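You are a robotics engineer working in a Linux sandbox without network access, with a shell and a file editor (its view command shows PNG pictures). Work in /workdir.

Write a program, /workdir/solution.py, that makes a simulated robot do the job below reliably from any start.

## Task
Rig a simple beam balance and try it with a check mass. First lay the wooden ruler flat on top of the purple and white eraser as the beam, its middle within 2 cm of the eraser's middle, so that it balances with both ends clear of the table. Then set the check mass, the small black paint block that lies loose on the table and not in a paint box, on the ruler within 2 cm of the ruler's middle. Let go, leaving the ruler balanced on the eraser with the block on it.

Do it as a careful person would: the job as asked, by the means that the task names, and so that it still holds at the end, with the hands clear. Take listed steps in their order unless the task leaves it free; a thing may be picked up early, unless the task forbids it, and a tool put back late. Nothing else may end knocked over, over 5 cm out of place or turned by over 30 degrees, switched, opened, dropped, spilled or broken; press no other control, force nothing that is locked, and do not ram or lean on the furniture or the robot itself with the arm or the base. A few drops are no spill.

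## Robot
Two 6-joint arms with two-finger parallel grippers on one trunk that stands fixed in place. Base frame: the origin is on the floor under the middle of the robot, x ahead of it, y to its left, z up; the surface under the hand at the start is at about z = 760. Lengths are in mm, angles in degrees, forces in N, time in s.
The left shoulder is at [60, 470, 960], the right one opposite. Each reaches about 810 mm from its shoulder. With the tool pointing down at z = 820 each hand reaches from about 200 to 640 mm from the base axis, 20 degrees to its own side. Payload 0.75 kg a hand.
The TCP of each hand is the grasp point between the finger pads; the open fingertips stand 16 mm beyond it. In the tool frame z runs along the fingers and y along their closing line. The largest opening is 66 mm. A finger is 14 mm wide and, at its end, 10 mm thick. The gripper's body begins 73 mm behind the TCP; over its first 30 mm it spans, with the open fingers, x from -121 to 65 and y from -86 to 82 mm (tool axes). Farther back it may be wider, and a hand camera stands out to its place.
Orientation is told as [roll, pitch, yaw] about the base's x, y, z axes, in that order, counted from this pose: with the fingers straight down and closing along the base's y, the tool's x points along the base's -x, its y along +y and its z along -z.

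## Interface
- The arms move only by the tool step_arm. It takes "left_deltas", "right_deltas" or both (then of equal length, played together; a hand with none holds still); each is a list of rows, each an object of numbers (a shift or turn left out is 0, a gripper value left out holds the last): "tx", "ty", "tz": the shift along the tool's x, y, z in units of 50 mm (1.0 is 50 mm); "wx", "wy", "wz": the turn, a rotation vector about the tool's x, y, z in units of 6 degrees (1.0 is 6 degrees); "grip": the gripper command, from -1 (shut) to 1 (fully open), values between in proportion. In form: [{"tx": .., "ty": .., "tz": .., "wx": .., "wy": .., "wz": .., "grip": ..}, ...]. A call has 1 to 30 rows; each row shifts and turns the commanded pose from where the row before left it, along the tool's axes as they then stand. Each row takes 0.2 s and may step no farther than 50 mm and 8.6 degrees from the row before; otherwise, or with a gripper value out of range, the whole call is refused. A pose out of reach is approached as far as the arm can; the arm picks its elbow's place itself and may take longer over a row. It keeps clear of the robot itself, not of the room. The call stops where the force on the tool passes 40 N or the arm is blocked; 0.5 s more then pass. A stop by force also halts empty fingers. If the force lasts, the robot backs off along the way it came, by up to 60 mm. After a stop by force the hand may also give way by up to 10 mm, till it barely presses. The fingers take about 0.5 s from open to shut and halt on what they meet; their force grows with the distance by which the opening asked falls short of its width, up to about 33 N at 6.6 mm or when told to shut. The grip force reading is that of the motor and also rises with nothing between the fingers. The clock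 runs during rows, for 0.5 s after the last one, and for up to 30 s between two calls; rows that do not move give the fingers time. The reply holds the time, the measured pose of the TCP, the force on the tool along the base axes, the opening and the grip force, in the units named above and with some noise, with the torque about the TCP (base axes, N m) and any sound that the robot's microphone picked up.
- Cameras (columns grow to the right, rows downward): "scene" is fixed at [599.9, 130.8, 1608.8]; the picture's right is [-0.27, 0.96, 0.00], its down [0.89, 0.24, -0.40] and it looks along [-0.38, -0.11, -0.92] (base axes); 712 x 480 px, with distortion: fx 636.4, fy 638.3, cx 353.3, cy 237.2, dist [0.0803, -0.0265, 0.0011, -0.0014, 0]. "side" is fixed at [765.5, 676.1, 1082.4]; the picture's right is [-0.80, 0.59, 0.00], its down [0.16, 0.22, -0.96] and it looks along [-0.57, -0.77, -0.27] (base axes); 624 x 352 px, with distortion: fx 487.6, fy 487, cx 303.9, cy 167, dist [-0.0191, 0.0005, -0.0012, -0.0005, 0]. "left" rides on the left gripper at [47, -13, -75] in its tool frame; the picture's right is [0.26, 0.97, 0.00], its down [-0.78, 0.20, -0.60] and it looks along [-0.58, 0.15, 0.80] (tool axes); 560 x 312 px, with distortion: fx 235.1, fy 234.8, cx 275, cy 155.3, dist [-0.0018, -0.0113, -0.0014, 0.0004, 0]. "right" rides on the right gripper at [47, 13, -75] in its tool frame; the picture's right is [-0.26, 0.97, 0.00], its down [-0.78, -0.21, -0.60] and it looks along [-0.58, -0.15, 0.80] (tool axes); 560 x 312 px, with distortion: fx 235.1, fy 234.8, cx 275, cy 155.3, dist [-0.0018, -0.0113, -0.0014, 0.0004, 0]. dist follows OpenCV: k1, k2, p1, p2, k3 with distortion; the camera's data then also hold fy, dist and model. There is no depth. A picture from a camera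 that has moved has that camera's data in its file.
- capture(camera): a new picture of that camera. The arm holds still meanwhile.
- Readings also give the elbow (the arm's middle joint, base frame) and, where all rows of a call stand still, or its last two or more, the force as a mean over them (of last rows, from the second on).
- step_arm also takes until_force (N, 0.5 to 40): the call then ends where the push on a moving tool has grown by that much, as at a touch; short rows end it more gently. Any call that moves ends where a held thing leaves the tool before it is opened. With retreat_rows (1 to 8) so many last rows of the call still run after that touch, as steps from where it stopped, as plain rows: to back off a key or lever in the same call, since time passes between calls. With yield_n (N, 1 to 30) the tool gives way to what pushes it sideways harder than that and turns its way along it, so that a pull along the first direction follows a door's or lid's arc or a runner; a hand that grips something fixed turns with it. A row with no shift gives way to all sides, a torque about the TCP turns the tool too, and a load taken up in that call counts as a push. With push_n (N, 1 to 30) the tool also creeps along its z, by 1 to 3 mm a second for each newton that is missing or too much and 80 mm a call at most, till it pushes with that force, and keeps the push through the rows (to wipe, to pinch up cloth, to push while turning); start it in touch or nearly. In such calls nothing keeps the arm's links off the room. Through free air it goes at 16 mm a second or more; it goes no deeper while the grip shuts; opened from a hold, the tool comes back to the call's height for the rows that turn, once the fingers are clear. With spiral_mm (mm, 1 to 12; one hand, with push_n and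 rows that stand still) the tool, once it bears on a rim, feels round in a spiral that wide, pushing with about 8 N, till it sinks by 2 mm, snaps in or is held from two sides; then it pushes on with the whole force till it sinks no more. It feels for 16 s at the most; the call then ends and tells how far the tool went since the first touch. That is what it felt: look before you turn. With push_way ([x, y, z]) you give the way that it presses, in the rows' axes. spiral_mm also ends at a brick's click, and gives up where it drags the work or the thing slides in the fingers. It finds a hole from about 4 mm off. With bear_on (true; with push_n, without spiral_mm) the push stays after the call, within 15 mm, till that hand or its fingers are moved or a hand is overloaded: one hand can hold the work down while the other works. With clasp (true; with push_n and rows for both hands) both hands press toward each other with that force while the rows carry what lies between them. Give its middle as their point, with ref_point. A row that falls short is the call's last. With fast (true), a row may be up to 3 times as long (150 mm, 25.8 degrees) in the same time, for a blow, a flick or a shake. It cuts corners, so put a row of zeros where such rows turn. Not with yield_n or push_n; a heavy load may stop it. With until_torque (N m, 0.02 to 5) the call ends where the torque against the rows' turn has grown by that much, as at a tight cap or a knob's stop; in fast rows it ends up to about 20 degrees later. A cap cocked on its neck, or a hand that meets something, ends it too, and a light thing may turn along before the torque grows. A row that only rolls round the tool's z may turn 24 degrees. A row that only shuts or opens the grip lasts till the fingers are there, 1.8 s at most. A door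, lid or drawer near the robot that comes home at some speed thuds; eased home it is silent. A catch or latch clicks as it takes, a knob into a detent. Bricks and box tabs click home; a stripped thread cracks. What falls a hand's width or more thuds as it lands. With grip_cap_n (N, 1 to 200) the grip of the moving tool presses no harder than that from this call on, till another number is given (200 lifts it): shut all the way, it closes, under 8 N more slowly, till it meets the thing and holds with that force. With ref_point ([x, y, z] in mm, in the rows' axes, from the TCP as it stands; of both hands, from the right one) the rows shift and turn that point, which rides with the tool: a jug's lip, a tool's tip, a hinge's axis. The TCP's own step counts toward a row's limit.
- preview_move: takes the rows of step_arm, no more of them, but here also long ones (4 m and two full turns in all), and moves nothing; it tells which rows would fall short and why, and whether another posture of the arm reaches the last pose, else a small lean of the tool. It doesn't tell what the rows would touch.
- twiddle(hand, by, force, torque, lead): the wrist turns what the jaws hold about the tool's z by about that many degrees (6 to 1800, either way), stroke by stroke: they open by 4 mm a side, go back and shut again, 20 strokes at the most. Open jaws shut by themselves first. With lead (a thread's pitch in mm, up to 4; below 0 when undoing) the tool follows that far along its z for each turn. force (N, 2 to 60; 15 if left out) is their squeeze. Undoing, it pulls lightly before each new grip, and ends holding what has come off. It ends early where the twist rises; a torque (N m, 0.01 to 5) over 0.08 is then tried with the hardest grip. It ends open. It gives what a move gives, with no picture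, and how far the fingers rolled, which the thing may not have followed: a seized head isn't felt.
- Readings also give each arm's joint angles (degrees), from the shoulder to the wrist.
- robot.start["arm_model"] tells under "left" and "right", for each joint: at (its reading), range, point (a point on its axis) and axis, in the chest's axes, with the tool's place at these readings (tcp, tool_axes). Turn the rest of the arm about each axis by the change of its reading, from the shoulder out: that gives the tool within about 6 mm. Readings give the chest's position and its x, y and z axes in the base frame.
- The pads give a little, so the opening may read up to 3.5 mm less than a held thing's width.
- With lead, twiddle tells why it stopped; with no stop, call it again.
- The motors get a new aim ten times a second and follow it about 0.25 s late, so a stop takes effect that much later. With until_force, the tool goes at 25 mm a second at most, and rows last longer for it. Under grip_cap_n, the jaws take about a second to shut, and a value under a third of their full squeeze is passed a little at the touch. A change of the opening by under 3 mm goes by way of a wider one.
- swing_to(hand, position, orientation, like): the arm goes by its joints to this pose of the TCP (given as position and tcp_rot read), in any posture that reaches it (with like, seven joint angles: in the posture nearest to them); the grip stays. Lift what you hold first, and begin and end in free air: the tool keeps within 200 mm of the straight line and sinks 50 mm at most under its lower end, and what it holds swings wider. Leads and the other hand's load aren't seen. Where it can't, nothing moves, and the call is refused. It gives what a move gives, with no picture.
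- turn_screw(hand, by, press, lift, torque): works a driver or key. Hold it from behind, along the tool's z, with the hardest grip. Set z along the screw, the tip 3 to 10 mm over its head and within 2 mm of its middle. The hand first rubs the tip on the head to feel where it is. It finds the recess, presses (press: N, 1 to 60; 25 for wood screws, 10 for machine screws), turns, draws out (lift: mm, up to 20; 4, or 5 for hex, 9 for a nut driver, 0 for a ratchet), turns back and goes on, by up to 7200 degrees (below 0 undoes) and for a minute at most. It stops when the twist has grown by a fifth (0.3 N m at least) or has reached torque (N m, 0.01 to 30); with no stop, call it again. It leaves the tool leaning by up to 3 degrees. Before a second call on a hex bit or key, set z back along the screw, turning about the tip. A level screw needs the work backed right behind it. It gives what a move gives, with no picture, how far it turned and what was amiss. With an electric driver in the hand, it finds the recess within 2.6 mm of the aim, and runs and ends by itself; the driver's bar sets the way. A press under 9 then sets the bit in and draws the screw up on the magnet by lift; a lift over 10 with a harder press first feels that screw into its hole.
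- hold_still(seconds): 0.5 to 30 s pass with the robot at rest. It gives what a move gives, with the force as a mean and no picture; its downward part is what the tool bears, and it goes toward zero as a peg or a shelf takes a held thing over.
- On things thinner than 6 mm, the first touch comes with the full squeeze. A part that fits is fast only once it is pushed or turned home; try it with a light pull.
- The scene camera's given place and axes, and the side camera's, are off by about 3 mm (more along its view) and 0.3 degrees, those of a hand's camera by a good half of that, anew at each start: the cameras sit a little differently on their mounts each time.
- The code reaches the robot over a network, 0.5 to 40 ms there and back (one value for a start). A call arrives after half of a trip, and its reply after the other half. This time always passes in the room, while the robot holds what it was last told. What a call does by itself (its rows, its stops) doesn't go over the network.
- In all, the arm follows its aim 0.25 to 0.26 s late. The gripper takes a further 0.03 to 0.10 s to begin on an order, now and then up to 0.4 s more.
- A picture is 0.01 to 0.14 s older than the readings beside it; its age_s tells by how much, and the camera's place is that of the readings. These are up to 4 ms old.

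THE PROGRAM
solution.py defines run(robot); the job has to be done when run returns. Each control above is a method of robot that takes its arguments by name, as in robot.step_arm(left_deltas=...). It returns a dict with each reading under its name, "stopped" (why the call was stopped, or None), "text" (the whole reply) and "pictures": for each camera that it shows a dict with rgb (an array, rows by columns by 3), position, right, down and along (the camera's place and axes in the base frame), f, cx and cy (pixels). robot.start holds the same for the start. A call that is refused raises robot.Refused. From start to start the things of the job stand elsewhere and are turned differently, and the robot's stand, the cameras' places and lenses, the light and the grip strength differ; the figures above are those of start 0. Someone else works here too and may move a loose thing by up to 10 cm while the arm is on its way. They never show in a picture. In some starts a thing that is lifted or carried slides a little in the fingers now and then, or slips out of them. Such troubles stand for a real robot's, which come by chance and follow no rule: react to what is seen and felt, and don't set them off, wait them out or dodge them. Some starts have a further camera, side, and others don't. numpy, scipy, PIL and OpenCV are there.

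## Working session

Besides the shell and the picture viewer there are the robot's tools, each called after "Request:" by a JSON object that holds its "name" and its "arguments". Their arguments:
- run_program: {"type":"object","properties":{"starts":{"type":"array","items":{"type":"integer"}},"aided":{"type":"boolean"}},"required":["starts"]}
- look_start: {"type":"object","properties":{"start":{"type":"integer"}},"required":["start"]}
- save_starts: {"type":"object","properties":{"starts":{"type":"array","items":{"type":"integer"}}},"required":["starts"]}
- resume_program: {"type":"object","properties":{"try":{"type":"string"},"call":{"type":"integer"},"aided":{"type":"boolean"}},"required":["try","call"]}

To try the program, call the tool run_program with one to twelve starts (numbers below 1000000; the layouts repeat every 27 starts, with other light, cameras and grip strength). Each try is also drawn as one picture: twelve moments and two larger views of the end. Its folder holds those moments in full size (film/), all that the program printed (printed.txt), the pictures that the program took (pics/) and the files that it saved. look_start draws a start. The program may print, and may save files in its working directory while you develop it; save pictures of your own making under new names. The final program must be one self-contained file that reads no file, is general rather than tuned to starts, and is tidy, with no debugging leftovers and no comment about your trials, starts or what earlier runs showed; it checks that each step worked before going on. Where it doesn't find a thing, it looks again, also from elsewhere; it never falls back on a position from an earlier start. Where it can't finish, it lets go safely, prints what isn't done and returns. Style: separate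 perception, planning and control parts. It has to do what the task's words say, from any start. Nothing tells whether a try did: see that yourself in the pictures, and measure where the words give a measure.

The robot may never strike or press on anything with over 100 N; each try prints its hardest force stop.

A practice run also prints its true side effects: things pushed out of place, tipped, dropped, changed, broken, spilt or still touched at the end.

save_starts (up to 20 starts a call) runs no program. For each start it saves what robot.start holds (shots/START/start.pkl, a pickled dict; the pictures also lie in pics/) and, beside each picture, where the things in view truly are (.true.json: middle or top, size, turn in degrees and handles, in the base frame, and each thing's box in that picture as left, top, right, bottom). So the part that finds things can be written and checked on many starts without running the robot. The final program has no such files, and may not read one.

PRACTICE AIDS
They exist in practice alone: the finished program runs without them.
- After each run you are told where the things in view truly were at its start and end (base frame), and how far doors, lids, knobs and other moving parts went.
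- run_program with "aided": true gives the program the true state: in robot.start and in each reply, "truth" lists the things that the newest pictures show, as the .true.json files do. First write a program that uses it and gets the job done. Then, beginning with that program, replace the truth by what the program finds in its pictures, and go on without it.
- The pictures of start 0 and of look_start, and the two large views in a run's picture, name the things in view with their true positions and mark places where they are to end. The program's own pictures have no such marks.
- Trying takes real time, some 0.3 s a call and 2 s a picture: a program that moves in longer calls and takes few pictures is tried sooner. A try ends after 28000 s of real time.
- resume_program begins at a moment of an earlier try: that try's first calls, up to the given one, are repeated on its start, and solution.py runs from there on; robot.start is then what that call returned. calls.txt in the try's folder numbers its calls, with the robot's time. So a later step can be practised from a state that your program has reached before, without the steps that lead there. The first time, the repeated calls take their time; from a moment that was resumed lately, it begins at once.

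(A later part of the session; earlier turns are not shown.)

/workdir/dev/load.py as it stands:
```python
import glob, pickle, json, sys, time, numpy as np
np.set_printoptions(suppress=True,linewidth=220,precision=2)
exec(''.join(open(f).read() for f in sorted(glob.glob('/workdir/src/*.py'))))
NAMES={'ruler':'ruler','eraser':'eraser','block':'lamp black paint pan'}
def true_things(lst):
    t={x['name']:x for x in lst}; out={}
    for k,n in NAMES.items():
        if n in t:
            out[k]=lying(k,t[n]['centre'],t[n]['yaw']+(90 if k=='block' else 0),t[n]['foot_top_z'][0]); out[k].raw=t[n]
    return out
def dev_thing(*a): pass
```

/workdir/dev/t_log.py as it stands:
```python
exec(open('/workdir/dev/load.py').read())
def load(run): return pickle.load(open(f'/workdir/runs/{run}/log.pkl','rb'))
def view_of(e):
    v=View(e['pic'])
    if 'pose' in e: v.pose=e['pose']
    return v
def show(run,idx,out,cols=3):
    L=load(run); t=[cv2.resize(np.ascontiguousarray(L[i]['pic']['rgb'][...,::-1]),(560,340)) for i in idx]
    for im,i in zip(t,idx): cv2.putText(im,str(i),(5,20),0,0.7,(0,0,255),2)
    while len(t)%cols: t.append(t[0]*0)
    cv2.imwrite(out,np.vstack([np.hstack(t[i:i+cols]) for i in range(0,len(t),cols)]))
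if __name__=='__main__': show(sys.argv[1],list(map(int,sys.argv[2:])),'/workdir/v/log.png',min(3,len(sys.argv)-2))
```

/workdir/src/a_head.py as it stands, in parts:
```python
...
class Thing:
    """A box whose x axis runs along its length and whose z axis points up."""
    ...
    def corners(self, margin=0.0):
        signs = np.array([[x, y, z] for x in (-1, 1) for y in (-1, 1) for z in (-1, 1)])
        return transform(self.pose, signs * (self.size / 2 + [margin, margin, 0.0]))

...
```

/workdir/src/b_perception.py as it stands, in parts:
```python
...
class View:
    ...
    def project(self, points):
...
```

```bash
cd /workdir && python3 - <<'EOF'
import sys; sys.path.insert(0,'dev')
from t_log import *
t=[]
for run,i in (('006_start0',27),('006_start0',29),('006_start0',28),('006_start1',153),('006_start10',18),('006_start10',12)):
    e=load(run)[i]; v=view_of(e); im=np.ascontiguousarray(e['pic']['rgb'][...,::-1]).copy()
    if 'things' in e:
        for k,p in e['things']:
            cv2.polylines(im,[cv2.convexHull(v.project(Thing(k,p).corners()).astype(np.int32))],True,(0,255,0),1)
        cs,_=cv2.findContours((v.clear<0.5).astype(np.uint8),cv2.RETR_LIST,cv2.CHAIN_APPROX_NONE); cv2.drawContours(im,cs,-1,(0,0,255),1)
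    t.append(cv2.resize(im,(600,360)))
cv2.imwrite('v/log.png',np.vstack([np.hstack(t[:3]),np.hstack(t[3:])]))
EOF
n=$(grep -n 'LOOK 27 ' runs/006_start0/printed.txt | cut -d: -f1); sed -n "$((n-14)),+30p" runs/006_start0/printed.txt | sed 's/np.float64//g; s/ T \[[^]]*\]//' | cut -c1-130
```

```text
   . l 198.8 n 2 [404.6 141.8 762.5] [  0.4  -4.8 -80.6] F [-0.8, -0.2, -5.7] gap 32.7 33.3  
      TRUE ruler [405.0, 139.0, 762.0] 100.0 0
   . l 199.7 n 2 [403.4 143.2 762.8] [  0.2  -4.3 -80.7] F [0.0, -0.3, -7.6] gap 32.9 32.5  
      TRUE ruler [404.0, 140.0, 762.0] 99.0 0
   . l 200.6 n 2 [404.4 143.9 763.3] [  0.5  -4.1 -80.7] F [-1.6, 1.5, -10.0] gap 32.9 32.4  
      TRUE ruler [405.0, 141.0, 763.0] 99.0 0
   . l 201.5 n 2 [406.5 140.5 769.9] [  0.8  -5.2 -80.5] F [11.0, -9.7, -7.3] gap 32.9 33.0  
      TRUE ruler [407.0, 138.0, 769.0] 100.0 1
   . l 203.0 n 5 [403.8 142.1 799.1] [  0.5  -5.0 -80.7] F [1.0, -0.4, -10.1] gap 32.9 32.7  
      TRUE ruler [404.0, 139.0, 799.0] 100.0 1
   . l 206.2 n 13 [480.8  75.4 822.2] [  0.7  -6.8 -49.6] F [-20.3, 17.7, -0.3] gap 32.9 32.5  
      TRUE ruler [479.0, 72.0, 822.0] 131.0 2
   . l 207.3 n 3 [477.2  78.3 803.1] [  0.6  -5.1 -49.6] F [0.2, -0.4, 5.2] gap 32.9 33.3  
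      TRUE ruler [476.0, 75.0, 803.0] 131.0 1
  LOOK 27 left False ((0.27), (1.44), 2) err [-1.6  3.1 -0.7  0.8 -1.8 -3.0] at [477.2  78.3 803.1]
  SCENE 28
      TRUE ruler [476.0, 75.0, 802.0] 131.0 1
   HELD ruler [475.5  81.5 807.0] hd 131.8 tilt 3.6 [0.09, 0.98]
   HOLD [ 3.2  0.7 -4.2] [-179.5    1.5   -1.3]
   . l 211.1 n 3 [477.8  78.1 783.4] [  0.6  -4.8 -49.6] F [-2.1, 2.3, 4.8] gap 32.9 32.5  
      TRUE ruler [476.0, 75.0, 783.0] 131.0 0
  LOOK 29 left True ((0.59), (0.3), 2) err [-2.6  2.3 -0.5  1.2 -2.1 -2.5] at [476.7  77.4 783.6]
  SCENE 30
   HELD ruler [476.0  80.3 784.3] hd 131.4 tilt 1.6 [0.12, 1.0]
   HOLD [ 2.7  1.4 -1.0] [-179.5    3.2   -0.5]
   . l 214.3 n 2 [476.0  76.8 782.3] [  0.6  -4.8 -49.1] F [2.2, -2.6, 5.1] gap 32.9 32.7  
      TRUE ruler [476.0, 74.0, 781.0] 131.0 0
   . l 215.2 n 2 [475.5  79.1 778.8] [  0.7  -4.5 -49.6] F [6.6, -7.1, 3.7] gap 32.9 33.0  
      TRUE ruler [475.0, 76.0, 778.0] 130.0 0
   . l 216.1 n 2 [475.8  80.4 776.1] [  0.7  -4.5 -49.6] F [-5.1, 4.5, 4.1] gap 32.9 32.5  
      TRUE ruler [476.0, 78.0, 775.0] 130.0 0
```

View /workdir/v/log.png

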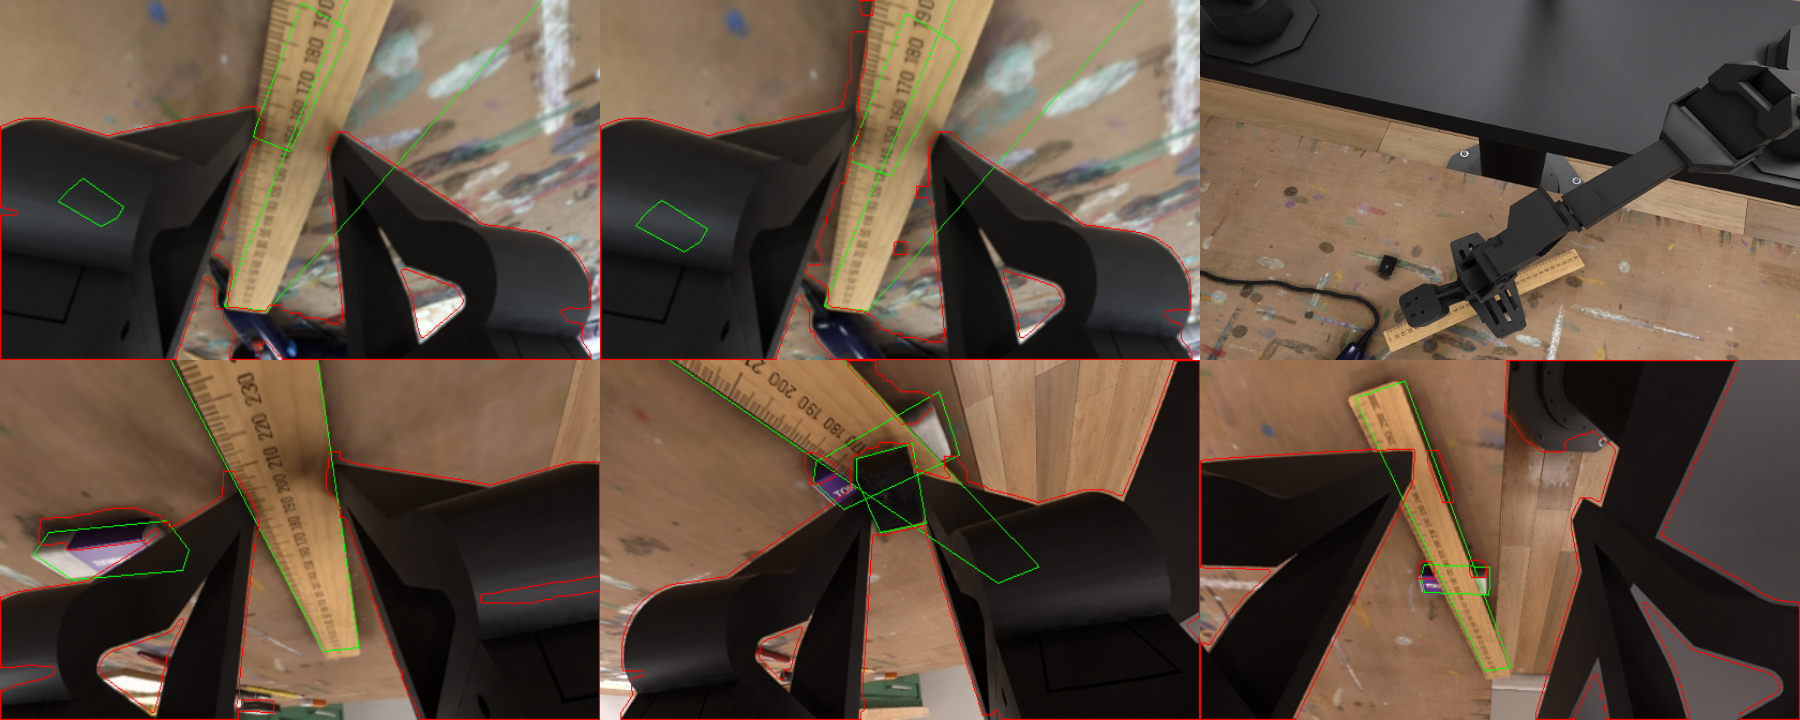

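```bash
cd /workdir && f=runs/006_start0/printed.txt; for n in $(grep -n 'no longer' $f | cut -d: -f1); do echo "=== $n"; sed -n "$((n-11)),$((n))p" $f | sed 's/np.float64//g; s/ T \[[^]]*\]//' | cut -c1-140; done; sed -n 545p solution.py; grep -h 'FIND' runs/006_start*/printed.txt | awk '{print $2, $(NF-1), $NF}' | tr -d '[]' | sort -k1,1 -k2,2n | awk '{c[$1]++; if(c[$1]<9) print}' | tr '\n' ';'
```

```text
=== 29
  SCENE 2
   CONFIRM ruler [349.5 178.8 761.5] hd 93.6 tilt 0.0 [1.0, 1.0]
   . l 28.6 n 3 [352.6 176.2 833.3] [  2.3  -3.6 -90.0] F [-0.6, -0.4, 6.4] gap 58.1 0.0  
   . l 29.9 n 4 [350.7 177.0 796.7] [  0.2  -3.9 -86.7] F [2.2, -3.2, 6.7] gap 58.1 0.0  
      TRUE ruler [360.0, 233.0, 761.0] 93.0 0
   . l 30.8 n 2 [348.4 179.4 793.6] [ -0.1  -4.0 -86.2] F [3.9, -3.9, 4.9] gap 58.1 0.0  
      TRUE ruler [365.0, 262.0, 761.0] 93.0 0
   . l 31.9 n 3 [348.4 179.5 775.2] [  0.1  -4.2 -86.1] F [1.8, -1.6, 6.8] gap 58.1 0.1  
  LOOK 3 left True ((0.93), (0.05), 2) err [-1.5  2.4  0.1  0.6 -1.8 -3.2] at [347.5 180.3 774.6]
  SCENE 4
   CONFIRM ruler [348.5 178.7 761.5] hd 93.8 tilt 0.0 [0.04, 0.02]
Looking again: the ruler is no longer where it was.
=== 270
  LOOK 33 right True ((0.99), (0.04), 2) err [ 3.6 -0.5 -2.1 -1.3  0.7  1.7] at [463.4 -89.5 834.9]
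   CONFIRM block [457.8 -89.1 765.0] hd -1.1 tilt 0.0 [0.78]
   . r 271.2 n 3 [462.9 -90.1 830.9] [-1.3  0.4  0.0] F [5.5, 5.7, 4.2] gap 45.2 0.1  
   . r 272.5 n 4 [456.7 -88.0 803.0] [ 0.0 -0.0 -1.2] F [4.9, 3.1, 5.1] gap 45.2 0.1  
   . r 273.6 n 3 [456.9 -88.5 780.7] [ 0.1 -0.1 -1.3] F [2.6, 2.7, 4.8] gap 45.2 0.1  
  LOOK 34 right True ((0.99), (0.04), 2) err [ 3.5 -0.8 -1.8 -1.3  0.6  1.8] at [456.7 -88.8 781.0]
   CONFIRM block [457.9 -89.1 765.0] hd -1.5 tilt 0.0 [0.81]
   . r 275.5 n 2 [458.0 -89.9 769.4] [ 0.0 -0.1 -1.2] F [0.7, 1.0, 4.5] gap 45.2 0.0  
   . r 276.4 n 2 [457.3 -90.8 764.4] [-0.2  0.3 -1.4] F [-15.7, -15.1, 2.7] gap 45.2 0.0  
  LOOK 35 right True ((0.96), (0.07), 0) err [ 3.4 -1.2 -2.5 -1.2  0.7  1.7] at [457.2 -91.2 763.7]
   CONFIRM block [458.0 -89.2 765.0] hd -1.3 tilt 0.0 [0.58]
Looking again: the block is no longer where it was.
        return cv2.distanceTransform((mask == 0).astype(np.uint8), cv2.DIST_L2, 3) * WORK_AREA.pitch
block 0.85 0.97;block 0.85 0.97;block 0.85 0.97;block 0.88 0.97;block 0.89 0.97;block 0.9 0.97;block 0.93 0.98;block 0.96 0.88;eraser 0.87 0.87;eraser 0.9 0.87;eraser 0.91 0.87;eraser 0.97 0.87;eraser 0.97 0.87;eraser 0.97 0.88;eraser 0.97 0.88;eraser 0.98 0.86;ruler 0.71 0.58;ruler 0.72 0.67;ruler 0.73 0.91;ruler 0.74 0.83;ruler 0.74 0.86;ruler 0.74 0.87;ruler 0.74 0.9;ruler 0.74 0.96;
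```

```bash
cd /workdir && wc -l src/*.py dev/*.py && cat src/a_head.py && cat src/b_perception.py
```

```text
  136 src/a_head.py
  416 src/b_perception.py
  181 src/c_planning.py
  160 src/d_control.py
  295 src/e_job.py
    7 dev/build.py
   21 dev/e1.py
   18 dev/geo.py
   36 dev/hooks.py
   31 dev/lib0.py
   11 dev/load.py
   88 dev/reg.py
    8 dev/sheet.py
   18 dev/t_col.py
   13 dev/t_find.py
   16 dev/t_insp.py
   26 dev/t_joint.py
   23 dev/t_joint2.py
   17 dev/t_joint3.py
   12 dev/t_log.py
   16 dev/t_plan.py
    9 dev/t_plat.py
   10 dev/t_reg.py
 1568 total
"""Rig a beam balance: lay the ruler on the eraser, then set the paint block on the ruler.

The scene camera's view of the table is the map in which everything is measured. The arms' readings
are some degrees off, so a hand is located in that map by matching its camera's picture to the paint
stains on the table; heights are settled by touch. The job is a loop of looking, moving one thing
and looking again, so that a thing that was moved, has slid or has fallen is simply taken up anew.

Lengths are in mm and angles in degrees. A pose is a 4 x 4 matrix.
"""
from copy import copy
from dataclasses import dataclass, replace

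import cv2
import numpy as np
from scipy.spatial.transform import Rotation

TABLE_Z = 760.0
SIZES = {"ruler": (312.0, 34.0, 3.0), "eraser": (62.0, 22.0, 12.0), "block": (32.0, 21.0, 10.0)}
HANDS = ("left", "right")
SHOULDERS = {"left": np.array([60.0, 470.0, 960.0]), "right": np.array([60.0, -470.0, 960.0])}
TOOL_DOWN = np.diag([-1.0, 1.0, -1.0])
TCP_TO_TIPS = 16.0
FULL_OPENING = 66.0
FINGER_WIDTH = 14.0


# ======================================================================================== geometry

def make_pose(position, axes=np.eye(3)):
    pose = np.eye(4)
    pose[:3, :3], pose[:3, 3] = axes, position
    return pose


def turn(order, angles):
    return Rotation.from_euler(order, angles, degrees=True).as_matrix()


def shifted(pose, shift):
    return make_pose(pose[:3, 3] + shift, pose[:3, :3])


def transform(pose, points):
    return points @ pose[:3, :3].T + pose[:3, 3]


def rotation_between(start, end):
    """The rotation vector (base axes, degrees) that turns one pose's axes into another's."""
    return Rotation.from_matrix(end[:3, :3] @ start[:3, :3].T).as_rotvec(degrees=True)


def nudged(pose, step):
    """The pose shifted by step[:3] and turned about its origin by the rotation vector step[3:]."""
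    axes = Rotation.from_rotvec(step[3:], degrees=True).as_matrix() @ pose[:3, :3]
    return make_pose(pose[:3, 3] + step[:3], axes)


def wrap(angle):
    return (angle + 180.0) % 360.0 - 180.0


def direction(heading):
    return np.stack([np.cos(np.radians(heading)), np.sin(np.radians(heading))], axis=-1)


@dataclass
class Thing:
    """A box whose x axis runs along its length and whose z axis points up."""
    kind: str
    pose: np.ndarray

    @property
    def size(self):
        return np.array(SIZES[self.kind])

    @property
    def centre(self):
        return self.pose[:3, 3]

    @property
    def heading(self):
        return np.degrees(np.arctan2(self.pose[1, 0], self.pose[0, 0]))

    @property
    def tilt(self):
        return np.degrees(np.arccos(np.clip(self.pose[2, 2], -1.0, 1.0)))

    @property
    def bottom(self):
        return self.centre[2] - self.size[2] / 2

    @property
    def top(self):
        return self.centre[2] + self.size[2] / 2

    def corners(self, margin=0.0):
        signs = np.array([[x, y, z] for x in (-1, 1) for y in (-1, 1) for z in (-1, 1)])
        return transform(self.pose, signs * (self.size / 2 + [margin, margin, 0.0]))

    def distance_to(self, other):
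        return np.linalg.norm(self.centre[:2] - other.centre[:2])

    def gap_to(self, xy):
        """How far places on the table are from the thing's footprint."""
        local = (xy - self.centre[:2]) @ self.pose[:2, :2]
        return np.linalg.norm(np.maximum(np.abs(local) - self.size[:2] / 2, 0.0), axis=-1)

    def is_near(self, smaller, gap):
        return self.gap_to(np.vstack([smaller.corners(), smaller.centre])[:, :2]).min() <= gap

    def lies_flat_at(self, level):
        return self.tilt < 1.5 and abs(self.bottom - level) < 3.5


def lying(kind, place, heading, bottom=TABLE_Z):
    return Thing(kind, make_pose([*place[:2], bottom + SIZES[kind][2] / 2], turn("z", heading)))


class Grid:
    """A level raster of the base frame: rows run along x, columns along y."""

    def __init__(self, low, high, pitch):
        self.low, self.pitch = np.array(low, float), pitch
        axes = [np.arange(a, b, pitch) for a, b in zip(low, high)]
        self.xy = np.stack(np.meshgrid(*axes, indexing="ij"), axis=-1)

    def points(self, z=TABLE_Z):
        return np.dstack([self.xy, np.full(self.xy.shape[:2], z)])

    def cells(self, xy):
        cells = np.rint((xy - self.low) / self.pitch).astype(int)
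        return tuple(np.clip(cells[..., k], 0, self.xy.shape[k] - 1) for k in (0, 1))


WORK_AREA = Grid((150.0, -480.0), (750.0, 480.0), 2.0)


# ====================================================================================== perception

def blur(image, sigma):
    return cv2.GaussianBlur(image, (0, 0), sigma)


def square(side):
    return np.ones((side, side), np.uint8)


def sample(image, pixels):
    pixels = pixels.astype(np.float32)
    return cv2.remap(image, pixels[..., 0], pixels[..., 1], cv2.INTER_LINEAR)


class View:
    """One picture with its camera. Colours are logarithmic: brightness, red/green, green/blue."""

    def __init__(self, picture):
        axes = np.column_stack([picture["right"], picture["down"], picture["along"]])
        self.pose = make_pose(picture["position"], Rotation.from_matrix(axes).as_matrix())
        self.focal = np.array([picture["f"], picture.get("fy", picture["f"])])
        self.principal = np.array([picture["cx"], picture["cy"]])
        self.distortion = picture.get("dist", np.zeros(5))
        self.rgb = np.asarray(picture["rgb"], np.float32)
        red, green, blue = np.moveaxis(np.log(self.rgb + 8.0), 2, 0)
        self.colour = np.dstack([(red + green + blue) / 3, red - green, green - blue])
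        self.whole = np.ones(self.rgb.shape[:2], np.float32)
        self.clear = 1.0 - self._dark_parts()
        self.table = self.clear.copy()

    def _dark_parts(self):
        """The robot, its fingers and other big dark things."""
        value = blur(self.rgb.max(axis=2), 0.8)
        dark = (value < 0.42 * np.percentile(value, 80)).astype(np.uint8)
        dark = cv2.morphologyEx(dark, cv2.MORPH_OPEN, square(5))
        dark = cv2.morphologyEx(dark, cv2.MORPH_CLOSE, square(9))
        return cv2.dilate(dark, square(7)).astype(np.float32)

    def project(self, points):
        local = (points - self.pose[:3, 3]) @ self.pose[:3, :3]
        x, y = np.moveaxis(local[..., :2] / np.maximum(local[..., 2:], 1e-3), -1, 0)
        k1, k2, p1, p2, k3 = self.distortion
        r2 = np.minimum(x * x + y * y, 2.5)
        gain = 1 + r2 * (k1 + r2 * (k2 + r2 * k3))
        bent = np.stack([x * gain + 2 * p1 * x * y + p2 * (r2 + 2 * x * x),
                         y * gain + 2 * p2 * x * y + p1 * (r2 + 2 * y * y)], axis=-1)
        return np.clip(bent * self.focal + self.principal, -1e4, 1e4)

    def silhouette(self, thing, margin=0.0):
        mask = np.zeros_like(self.whole)
        hull = cv2.convexHull(self.project(thing.corners(margin)).astype(np.int32))
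        return cv2.fillConvexPoly(mask, hull, 1.0)

    def mark_off_table(self, things):
        for thing in things:
            self.table *= 1.0 - self.silhouette(thing, margin=6.0)

    def behind(self, thing):
        """The same view, less what a thing hides."""
        view = copy(self)
        view.clear = self.clear * (1.0 - self.silhouette(thing, margin=1.5))
        return view

    def at_level(self, thing, bottom):
        """The thing moved along the line of sight until its underside is at this height."""
        ray = thing.centre - self.pose[:3, 3]
        return replace(thing, pose=shifted(thing.pose, ray * (bottom - thing.bottom) / ray[2]))

    def plan_view(self, z):
        """The work area seen from straight above, in colours relative to the table's, and where it shows."""
        pixels = self.project(WORK_AREA.points(z))
        colour, shown = sample(self.colour, pixels), sample(self.whole, pixels) > 0.99
        x, y = np.moveaxis(WORK_AREA.xy, 2, 0)
        wood = (sample(self.table, pixels) > 0.99) & (x > 310) & (x < 560) & (np.abs(y) < 320)
        if wood.sum() < 100:
            return np.zeros_like(colour), np.zeros_like(shown)
        return (colour - np.median(colour[wood], axis=0)) * shown[..., None], shown


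# --- Locating a hand's camera by the stains on the table.

POSE_SPREAD = np.array([12.0, 12.0, 8.0, 3.5, 3.5, 3.5])


def ground_in_view(view, pitch, margin=0.0):
    height = view.pose[2, 3] - TABLE_Z
    middle = view.pose[:2, 3] + view.pose[:2, 2] * height * 1.3
    half = min(1.9 * height, 340.0) + margin
    return Grid(middle - half, middle + half, pitch)


def stains(view, grid, detail):
    """The table's band-passed colour on a grid, and where it is usable."""
    points = grid.points()
    pixels = view.project(points)
    steep = np.linalg.norm(points - view.pose[:3, 3], axis=2) < 3.2 * (view.pose[2, 3] - TABLE_Z)
    usable = ((sample(view.table, pixels) > 0.99) & steep).astype(np.float32)
    colour = sample(view.colour, pixels) * np.float32([1, 2, 2]) * usable[..., None]
    fine, wide = (blur(colour, s / grid.pitch) / (blur(usable, s / grid.pitch)[..., None] + 1e-4)
                  for s in (detail, 4 * detail))
    return np.tanh((fine - wide) / 0.12) * usable[..., None], usable


def ground_motion(view, points):
    """How the table points under fixed pixels move as the camera is nudged by POSE_SPREAD."""
    rays = points - view.pose[:3, 3]
    shift = np.concatenate([np.tile(np.eye(2), (len(rays), 1, 1)), -(rays[:, :2] / rays[:, 2:])[..., None]], 2)
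    swing = np.radians(np.stack([np.cross(axis, rays) for axis in np.eye(3)], axis=2))
    return np.concatenate([shift, shift @ swing], axis=2) * POSE_SPREAD


def align_by_patches(view, scene):
    """Rough alignment: match patches over a wide range and keep the pose that most of them agree on."""
    half, reach = 11, 22
    grid = ground_in_view(view, 2.5, margin=60.0)
    (seen, seen_ok), (known, known_ok) = stains(view, grid, 2.5), stains(scene, grid, 2.5)
    points, shifts, weights = [], [], []
    for i in range(half + reach, seen.shape[0] - half - reach, 7):
        for j in range(half + reach, seen.shape[1] - half - reach, 7):
            patch = np.s_[i - half:i + half + 1, j - half:j + half + 1]
            around = np.s_[i - half - reach:i + half + reach + 1, j - half - reach:j + half + reach + 1]
            if seen_ok[patch].mean() < 0.65 or known_ok[patch].mean() < 0.3:
                continue
            _, score, _, (column, row) = cv2.minMaxLoc(
                cv2.matchTemplate(known[around], seen[patch], cv2.TM_CCORR_NORMED))
            if score > 0.4:
                points.append([*grid.xy[i, j], TABLE_Z])
                shifts.append([(row - reach) * grid.pitch, (column - reach) * grid.pitch])
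                weights.append(score)
    if len(points) < 6:
        return
    motion, shifts, weights = ground_motion(view, np.array(points)), np.array(shifts), np.array(weights)
    draw = np.random.default_rng(0)
    best_support, best_step = 0.0, np.zeros(6)
    for _ in range(200):
        agreeing = draw.choice(len(points), 3, replace=False)
        for _ in range(3):
            rows = motion[agreeing].reshape(-1, 6)
            step = np.linalg.solve(rows.T @ rows + 4 * np.eye(6), rows.T @ shifts[agreeing].ravel())
            agreeing = np.linalg.norm(motion @ step - shifts, axis=1) < 4.5
        support = weights[agreeing].sum() - 0.15 * step @ step
        if support > best_support:
            best_support, best_step = support, step
    view.pose = nudged(view.pose, best_step * POSE_SPREAD)


def align_by_pixels(view, scene, detail):
    """Fine alignment. Returns the share of the common ground that matches and the doubt in degrees."""
    grid = ground_in_view(view, 0.8 * detail)
    known, known_ok = stains(scene, grid, detail)
    match, doubt = 0.0, np.inf
    for _ in range(8):
        seen, seen_ok = stains(view, grid, detail)
        common = cv2.erode(seen_ok * known_ok, square(3))
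        at = common > 0
        if at.sum() * grid.pitch ** 2 < 2500:
            return 0.0, np.inf
        area = blur(common, 10 / grid.pitch)[at]
        seen_power, known_power, product = (blur((a * b).sum(axis=2) * common, 10 / grid.pitch)[at] / area + 1e-4
                                            for a, b in ((seen, seen), (known, known), (seen, known)))
        likeness = np.clip(product / np.sqrt(seen_power * known_power), 0.0, 1.0)
        weight = likeness ** 2 / (0.003 + 2 * known_power * (1 - likeness)) / 25
        gain = np.sqrt(known_power / seen_power)[:, None]
        seen_slope, known_slope = (np.stack(np.gradient(image, grid.pitch, axis=(0, 1)), axis=-1)[at]
                                   for image in (seen, known))
        rows = (known_slope + gain[..., None] * seen_slope) / 2 @ ground_motion(view, grid.points()[at])
        weighted = (rows * weight[:, None, None]).reshape(-1, 6).T
        covariance = np.linalg.inv(weighted @ rows.reshape(-1, 6) + np.eye(6))
        step = covariance @ weighted @ (gain * seen[at] - known[at]).ravel() * POSE_SPREAD
        view.pose = nudged(view.pose, step)
        match, doubt = np.mean(likeness > 0.6), (np.sqrt(np.diag(covariance)) * POSE_SPREAD)[3:].max()
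        if np.abs(step[:3]).max() < 0.1 and np.abs(step[3:]).max() < 0.05:
            break
    return match, doubt


def locate_camera(view, scene, roughly_known):
    """Move the view's pose to where its picture fits the scene view. Leaves it and returns False if none does."""
    guess = view.pose
    for patch_rounds in ((0, 2) if roughly_known else (2,)):
        for _ in range(patch_rounds):
            align_by_patches(view, scene)
        align_by_pixels(view, scene, 3.0)
        match, doubt = align_by_pixels(view, scene, 1.8)
        view.quality = (round(match, 2), round(doubt, 2), patch_rounds)  # DEV
        if match > 0.45 and doubt < 0.4 and np.linalg.norm(rotation_between(guess, view.pose)) < 12:
            return True
        view.pose = guess
    return False


# --- Finding the things.

class TurnedPlan:
    """Means over rectangles, for every place of a plan view at once, in axes turned by a heading."""
    SIDE = 600

    def __init__(self, image, heading):
        along, across = direction(heading), direction(heading + 90.0)
        axes = np.array([[along[1], across[1]], [along[0], across[0]]])
        middle = np.array(image.shape[1::-1]) / 2
        self.to_plan = np.column_stack([axes, middle - axes @ np.full(2, self.SIDE / 2)])
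        self.image = cv2.warpAffine(image, self.to_plan, (self.SIDE, self.SIDE),
                                    flags=cv2.INTER_LINEAR | cv2.WARP_INVERSE_MAP)
        self.means = {}

    def mean(self, channel, along, across, length, width):
        window = tuple(int(extent / WORK_AREA.pitch) // 2 * 2 + 1 for extent in (length, width))
        if (channel, window) not in self.means:
            self.means[channel, window] = cv2.blur(self.image[..., channel], window)
        offset = (-round(across / WORK_AREA.pitch), -round(along / WORK_AREA.pitch))
        return np.roll(self.means[channel, window], offset, axis=(0, 1))

    def place(self, pixel):
        return WORK_AREA.low + (self.to_plan @ [*pixel, 1.0])[::-1] * WORK_AREA.pitch


def ramp(value, zero, one):
    return np.clip((value - zero) / (one - zero), 0.0, 1.0)


def ruler_evidence(light, red, yellow):
    wood = ramp(np.abs(red), 0.16, 0.08) * ramp(np.abs(yellow - 0.08), 0.3, 0.2) * ramp(light, -0.7, -0.4)
    return [(0.6 * light + 1.4 * yellow) * wood, wood, wood * ramp(yellow, 0.03, 0.09)]


def ruler_score(plan):
    """A strip that is lighter and yellower than the wood on both sides of it and beyond its ends."""
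    inside = plan.mean(0, 0, 0, 52, 26)
    sides = [ramp(inside - plan.mean(0, 0, side, 52, 6), 0.0, 0.25) * ramp(plan.mean(1, 0, side, 52, 6), 0.2, 0.7)
             for side in (-24, 24)]
    piece = np.minimum(*sides) * ramp(plan.mean(2, 0, 0, 52, 26), 0.2, 0.7)
    pieces = [np.roll(piece, round(along / WORK_AREA.pitch), axis=1) for along in range(-130, 131, 52)]
    ends = [ramp(plan.mean(0, end * 150, 0, 10, 26) - plan.mean(0, end * 162, 0, 10, 26), 0.0, 0.3) for end in (-1, 1)]
    return (sum(pieces) + 0.75 * sum(ends)) / 7.5


def eraser_evidence(light, red, yellow):
    purple = ramp(yellow, -0.3, -0.65) * ramp(light, -1.0, -0.6) * ramp(red, -0.15, 0.0)
    white = ramp(light, 0.0, 0.3) * ramp(yellow, -0.03, -0.13) * (1 - purple)
    return [purple, white]


def eraser_score(plan):
    """A purple sleeve with a white end."""
    beside = np.maximum(plan.mean(0, -10, -20, 38, 6), plan.mean(0, -10, 20, 38, 6))
    sleeve = plan.mean(0, -10, 0, 38, 18) - beside
    return sleeve * (0.4 + 0.6 * plan.mean(1, 22, 0, 18, 18))


def block_evidence(light, red, yellow):
    wood = ramp(light, -0.8, -0.5) * ramp(red, -0.2, -0.1) * ramp(yellow, -0.2, -0.1)
    return [ramp(light, -0.6, -1.05), wood]


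def block_score(plan):
    """A black patch with bare wood round it, unlike the pans in the paint box."""
    ring = [(0, -20, 30, 6), (0, 20, 30, 6), (-26, 0, 6, 18), (26, 0, 6, 18)]
    wood = sum(plan.mean(1, *side) for side in ring) / 4
    dark = np.max([plan.mean(0, *side) for side in ring], axis=0)
    return plan.mean(0, 0, 0, 30, 18) * ramp(wood, 0.1, 0.7) * (1 - 0.6 * dark)


FINDERS = {"ruler": (ruler_evidence, ruler_score, np.arange(0, 180, 2.5), 0.5),
           "eraser": (eraser_evidence, eraser_score, np.arange(0, 360, 10), 0.4),
           "block": (block_evidence, block_score, np.arange(0, 180, 10), 0.5)}


def candidates(view, kind):
    """The best few matches for a thing anywhere in the work area, taken as lying on the table."""
    evidence, score, headings, least = FINDERS[kind]
    colour, shown = view.plan_view(TABLE_Z + SIZES[kind][2] * 0.7)
    image = np.dstack(evidence(*np.moveaxis(colour, 2, 0))).astype(np.float32) * shown[..., None]
    for _ in range(3):
        best, found = least, None
        for heading in headings:
            plan = TurnedPlan(image, heading)
            _, value, _, pixel = cv2.minMaxLoc(score(plan))
            if value > best:
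                best, found = value, lying(kind, plan.place(pixel), heading)
        if found is None:
            return
        view.score = best  # DEV
        yield found
        image[found.gap_to(WORK_AREA.xy) < 4.0] = 0.0


# --- Fitting a thing's outline.

SAME_LEVEL = (5.0, 5.0, 0.01, 0.01, 0.01, 8.0)
ANY_LEVEL = (6.0, 6.0, 8.0, 2.0, 3.0, 4.0)
IN_HAND = (8.0, 4.0, 4.0, 0.5, 4.0, 2.0)


def outline_contrast(view, kind):
    """An image that is higher on the thing than round it, and the least step that counts as its edge."""
    if kind == "ruler":
        return 0.6 * view.colour[..., 0] + 1.4 * view.colour[..., 2], 0.1
    relative = view.rgb / np.median(view.rgb[view.clear > 0], axis=0)
    if kind == "eraser":
        return relative[..., 2] - relative[..., 0], 0.15
    return -relative.mean(axis=2), 0.2


def outline(view, thing):
    """Points on the thing's silhouette, the outward normals there in the picture, and each point's part of its side."""
    corners = thing.corners()
    pixels = view.project(corners)
    hull = cv2.convexHull(pixels.astype(np.float32), returnPoints=False).ravel()
    points, normals, parts = [], [], []
    for a, b in zip(hull, np.roll(hull, -1)):
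        length = np.linalg.norm(corners[b] - corners[a])
        count = int(np.clip(length / 2.5, 1, 40)) if length > 5 else 0
        points.append(corners[a] + np.linspace(0, 1, count + 2)[1:-1, None] * (corners[b] - corners[a]))
        along = view.project(points[-1] + (corners[b] - corners[a]) / length) - view.project(points[-1])
        normals.append(along[:, ::-1] * [1, -1] / (np.linalg.norm(along, axis=1, keepdims=True) + 1e-9))
        parts.append(np.full(count, 1.0 / max(count, 12)))
    return np.vstack(points), np.vstack(normals), np.concatenate(parts)


def measure_edges(view, thing, contrast, reach):
    """The outline points with an edge near them, the pixels to that edge, and their share of the outline in sight."""
    image, least = contrast
    points, normals, parts = outline(view, thing)
    pixels = view.project(points)
    scale = view.focal[0] / np.linalg.norm(points - view.pose[:3, 3], axis=1)
    spacing = np.maximum(reach * scale, 2.0)[:, None] / 10
    line = pixels[:, None] + (spacing * np.arange(-10, 11))[..., None] * normals[:, None]
    inner, outer = line - 1.5 * normals[:, None], line + 1.5 * normals[:, None]
    clear = view.whole if thing.kind == "block" else view.clear
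    open_to_view = np.minimum(sample(clear, inner), sample(clear, outer)) > 0.99
    step = (sample(image, inner) - sample(image, outer)) * open_to_view
    peak = 1 + step[:, 1:-1].argmax(axis=1)
    before, top, after = (step[np.arange(len(step)), peak + k] for k in (-1, 0, 1))
    offsets = (peak - 10 + np.clip((after - before) / (2 * (2 * top - before - after) + 1e-6), -1, 1)) * spacing[:, 0]
    found = (top > least) & (top >= np.maximum(before, after)) & (np.minimum(before, after) > 0)
    in_sight = open_to_view[:, 7:14].all(axis=1) | found
    return points[found], normals[found], offsets[found], parts[found] / max(parts[in_sight].sum(), 0.7)


def fit_thing(views, guess, spread, reach=6.0):
    """Fit a thing to its edges in some views. spread is how far it may be from the guess, in its own axes.

    Returns the thing and, for each view, the share of its outline in sight that lies on an edge.
    """
    spread = np.array(spread, float)
    contrasts = [outline_contrast(view, guess.kind) for view in views]

    def posed(state):
        return replace(guess, pose=guess.pose @ nudged(np.eye(4), state * spread))

    state = np.zeros(6)
    for near in (reach, 6.0, 4.0, 2.5, 2.5):
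        thing, rows, offsets, shares = posed(state), [], [], []
        changes = [posed(state + 0.01 * unit).pose @ np.linalg.inv(thing.pose) for unit in np.eye(6)]
        for view, contrast, owner in zip(views, contrasts, np.eye(len(views))):
            points, normals, offset, share = measure_edges(view, thing, contrast, near)
            motion = [((view.project(transform(change, points)) - view.project(points)) * normals).sum(axis=1) / 0.01
                      for change in changes]
            rows.append(np.column_stack(motion))
            offsets.append(offset)
            shares.append(np.outer(share, owner))
        rows, offsets = np.vstack(rows), np.concatenate(offsets)
        step = np.zeros(6)
        for tolerance in (8.0, 4.0, 2.0, 1.0, 1.0):
            weighted = rows.T / (1 + ((offsets - rows @ step) / tolerance) ** 2)
            step = np.linalg.solve(weighted @ rows + np.eye(6), weighted @ offsets - state)
        state = state + step
    return posed(state), (np.abs(offsets - rows @ step) < 2.0) @ np.vstack(shares)


def find_thing(view, kind):
    """The best match whose outline fits too, taken as lying on the table; None if there is none."""
    for guess in candidates(view, kind):
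        thing, shares = fit_thing([view], guess, SAME_LEVEL)
        dev_thing("find", thing, shares, view.score)  # DEV
        if shares[0] > 0.65:
            return thing
    return None


def fit_level(views, thing):
    """Find by two views how high a thing lies and how it leans. The first view is the one it was found in."""
    fits = [fit_thing(views, views[0].at_level(thing, TABLE_Z + height), ANY_LEVEL) for height in (0.0, 7.0, 13.5)]
    return max(fits, key=lambda fit: fit[1].sum())


class Clutter:
    """How far each place of the work area is from what stands or lies on the table."""

    def __init__(self, scene, things):
        self.things = things
        colour, shown = scene.plan_view(TABLE_Z + 5.0)
        light, red, yellow = np.moveaxis(colour, 2, 0)
        other = WORK_AREA.xy[..., 0] > 330
        for thing in things.values():
            other &= thing.gap_to(WORK_AREA.xy) > 12
        dark = ((light < -0.85) & other).astype(np.uint8)
        coloured = ((np.abs(red) > 0.3) | (np.abs(yellow) > 0.3) | (light > 0.4)) & other
        self.maps = {"tall": self._distances(cv2.morphologyEx(dark, cv2.MORPH_OPEN, square(7))),
                     "low": self._distances(cv2.morphologyEx(dark, cv2.MORPH_OPEN, square(2))),
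                     "doubtful": self._distances(cv2.morphologyEx(coloured.astype(np.uint8), cv2.MORPH_OPEN,
                                                                  square(3)) | ~shown)}

    @staticmethod
    def _distances(mask):
        return cv2.distanceTransform((mask == 0).astype(np.uint8), cv2.DIST_L2, 3) * WORK_AREA.pitch

    def gap(self, name, xy):
        """Distance from points to one of the maps or to one of the job's things."""
        if name in self.maps:
            return self.maps[name][WORK_AREA.cells(xy)]
        return self.things[name].gap_to(xy) if name in self.things else np.full(xy.shape[:-1], np.inf)
```

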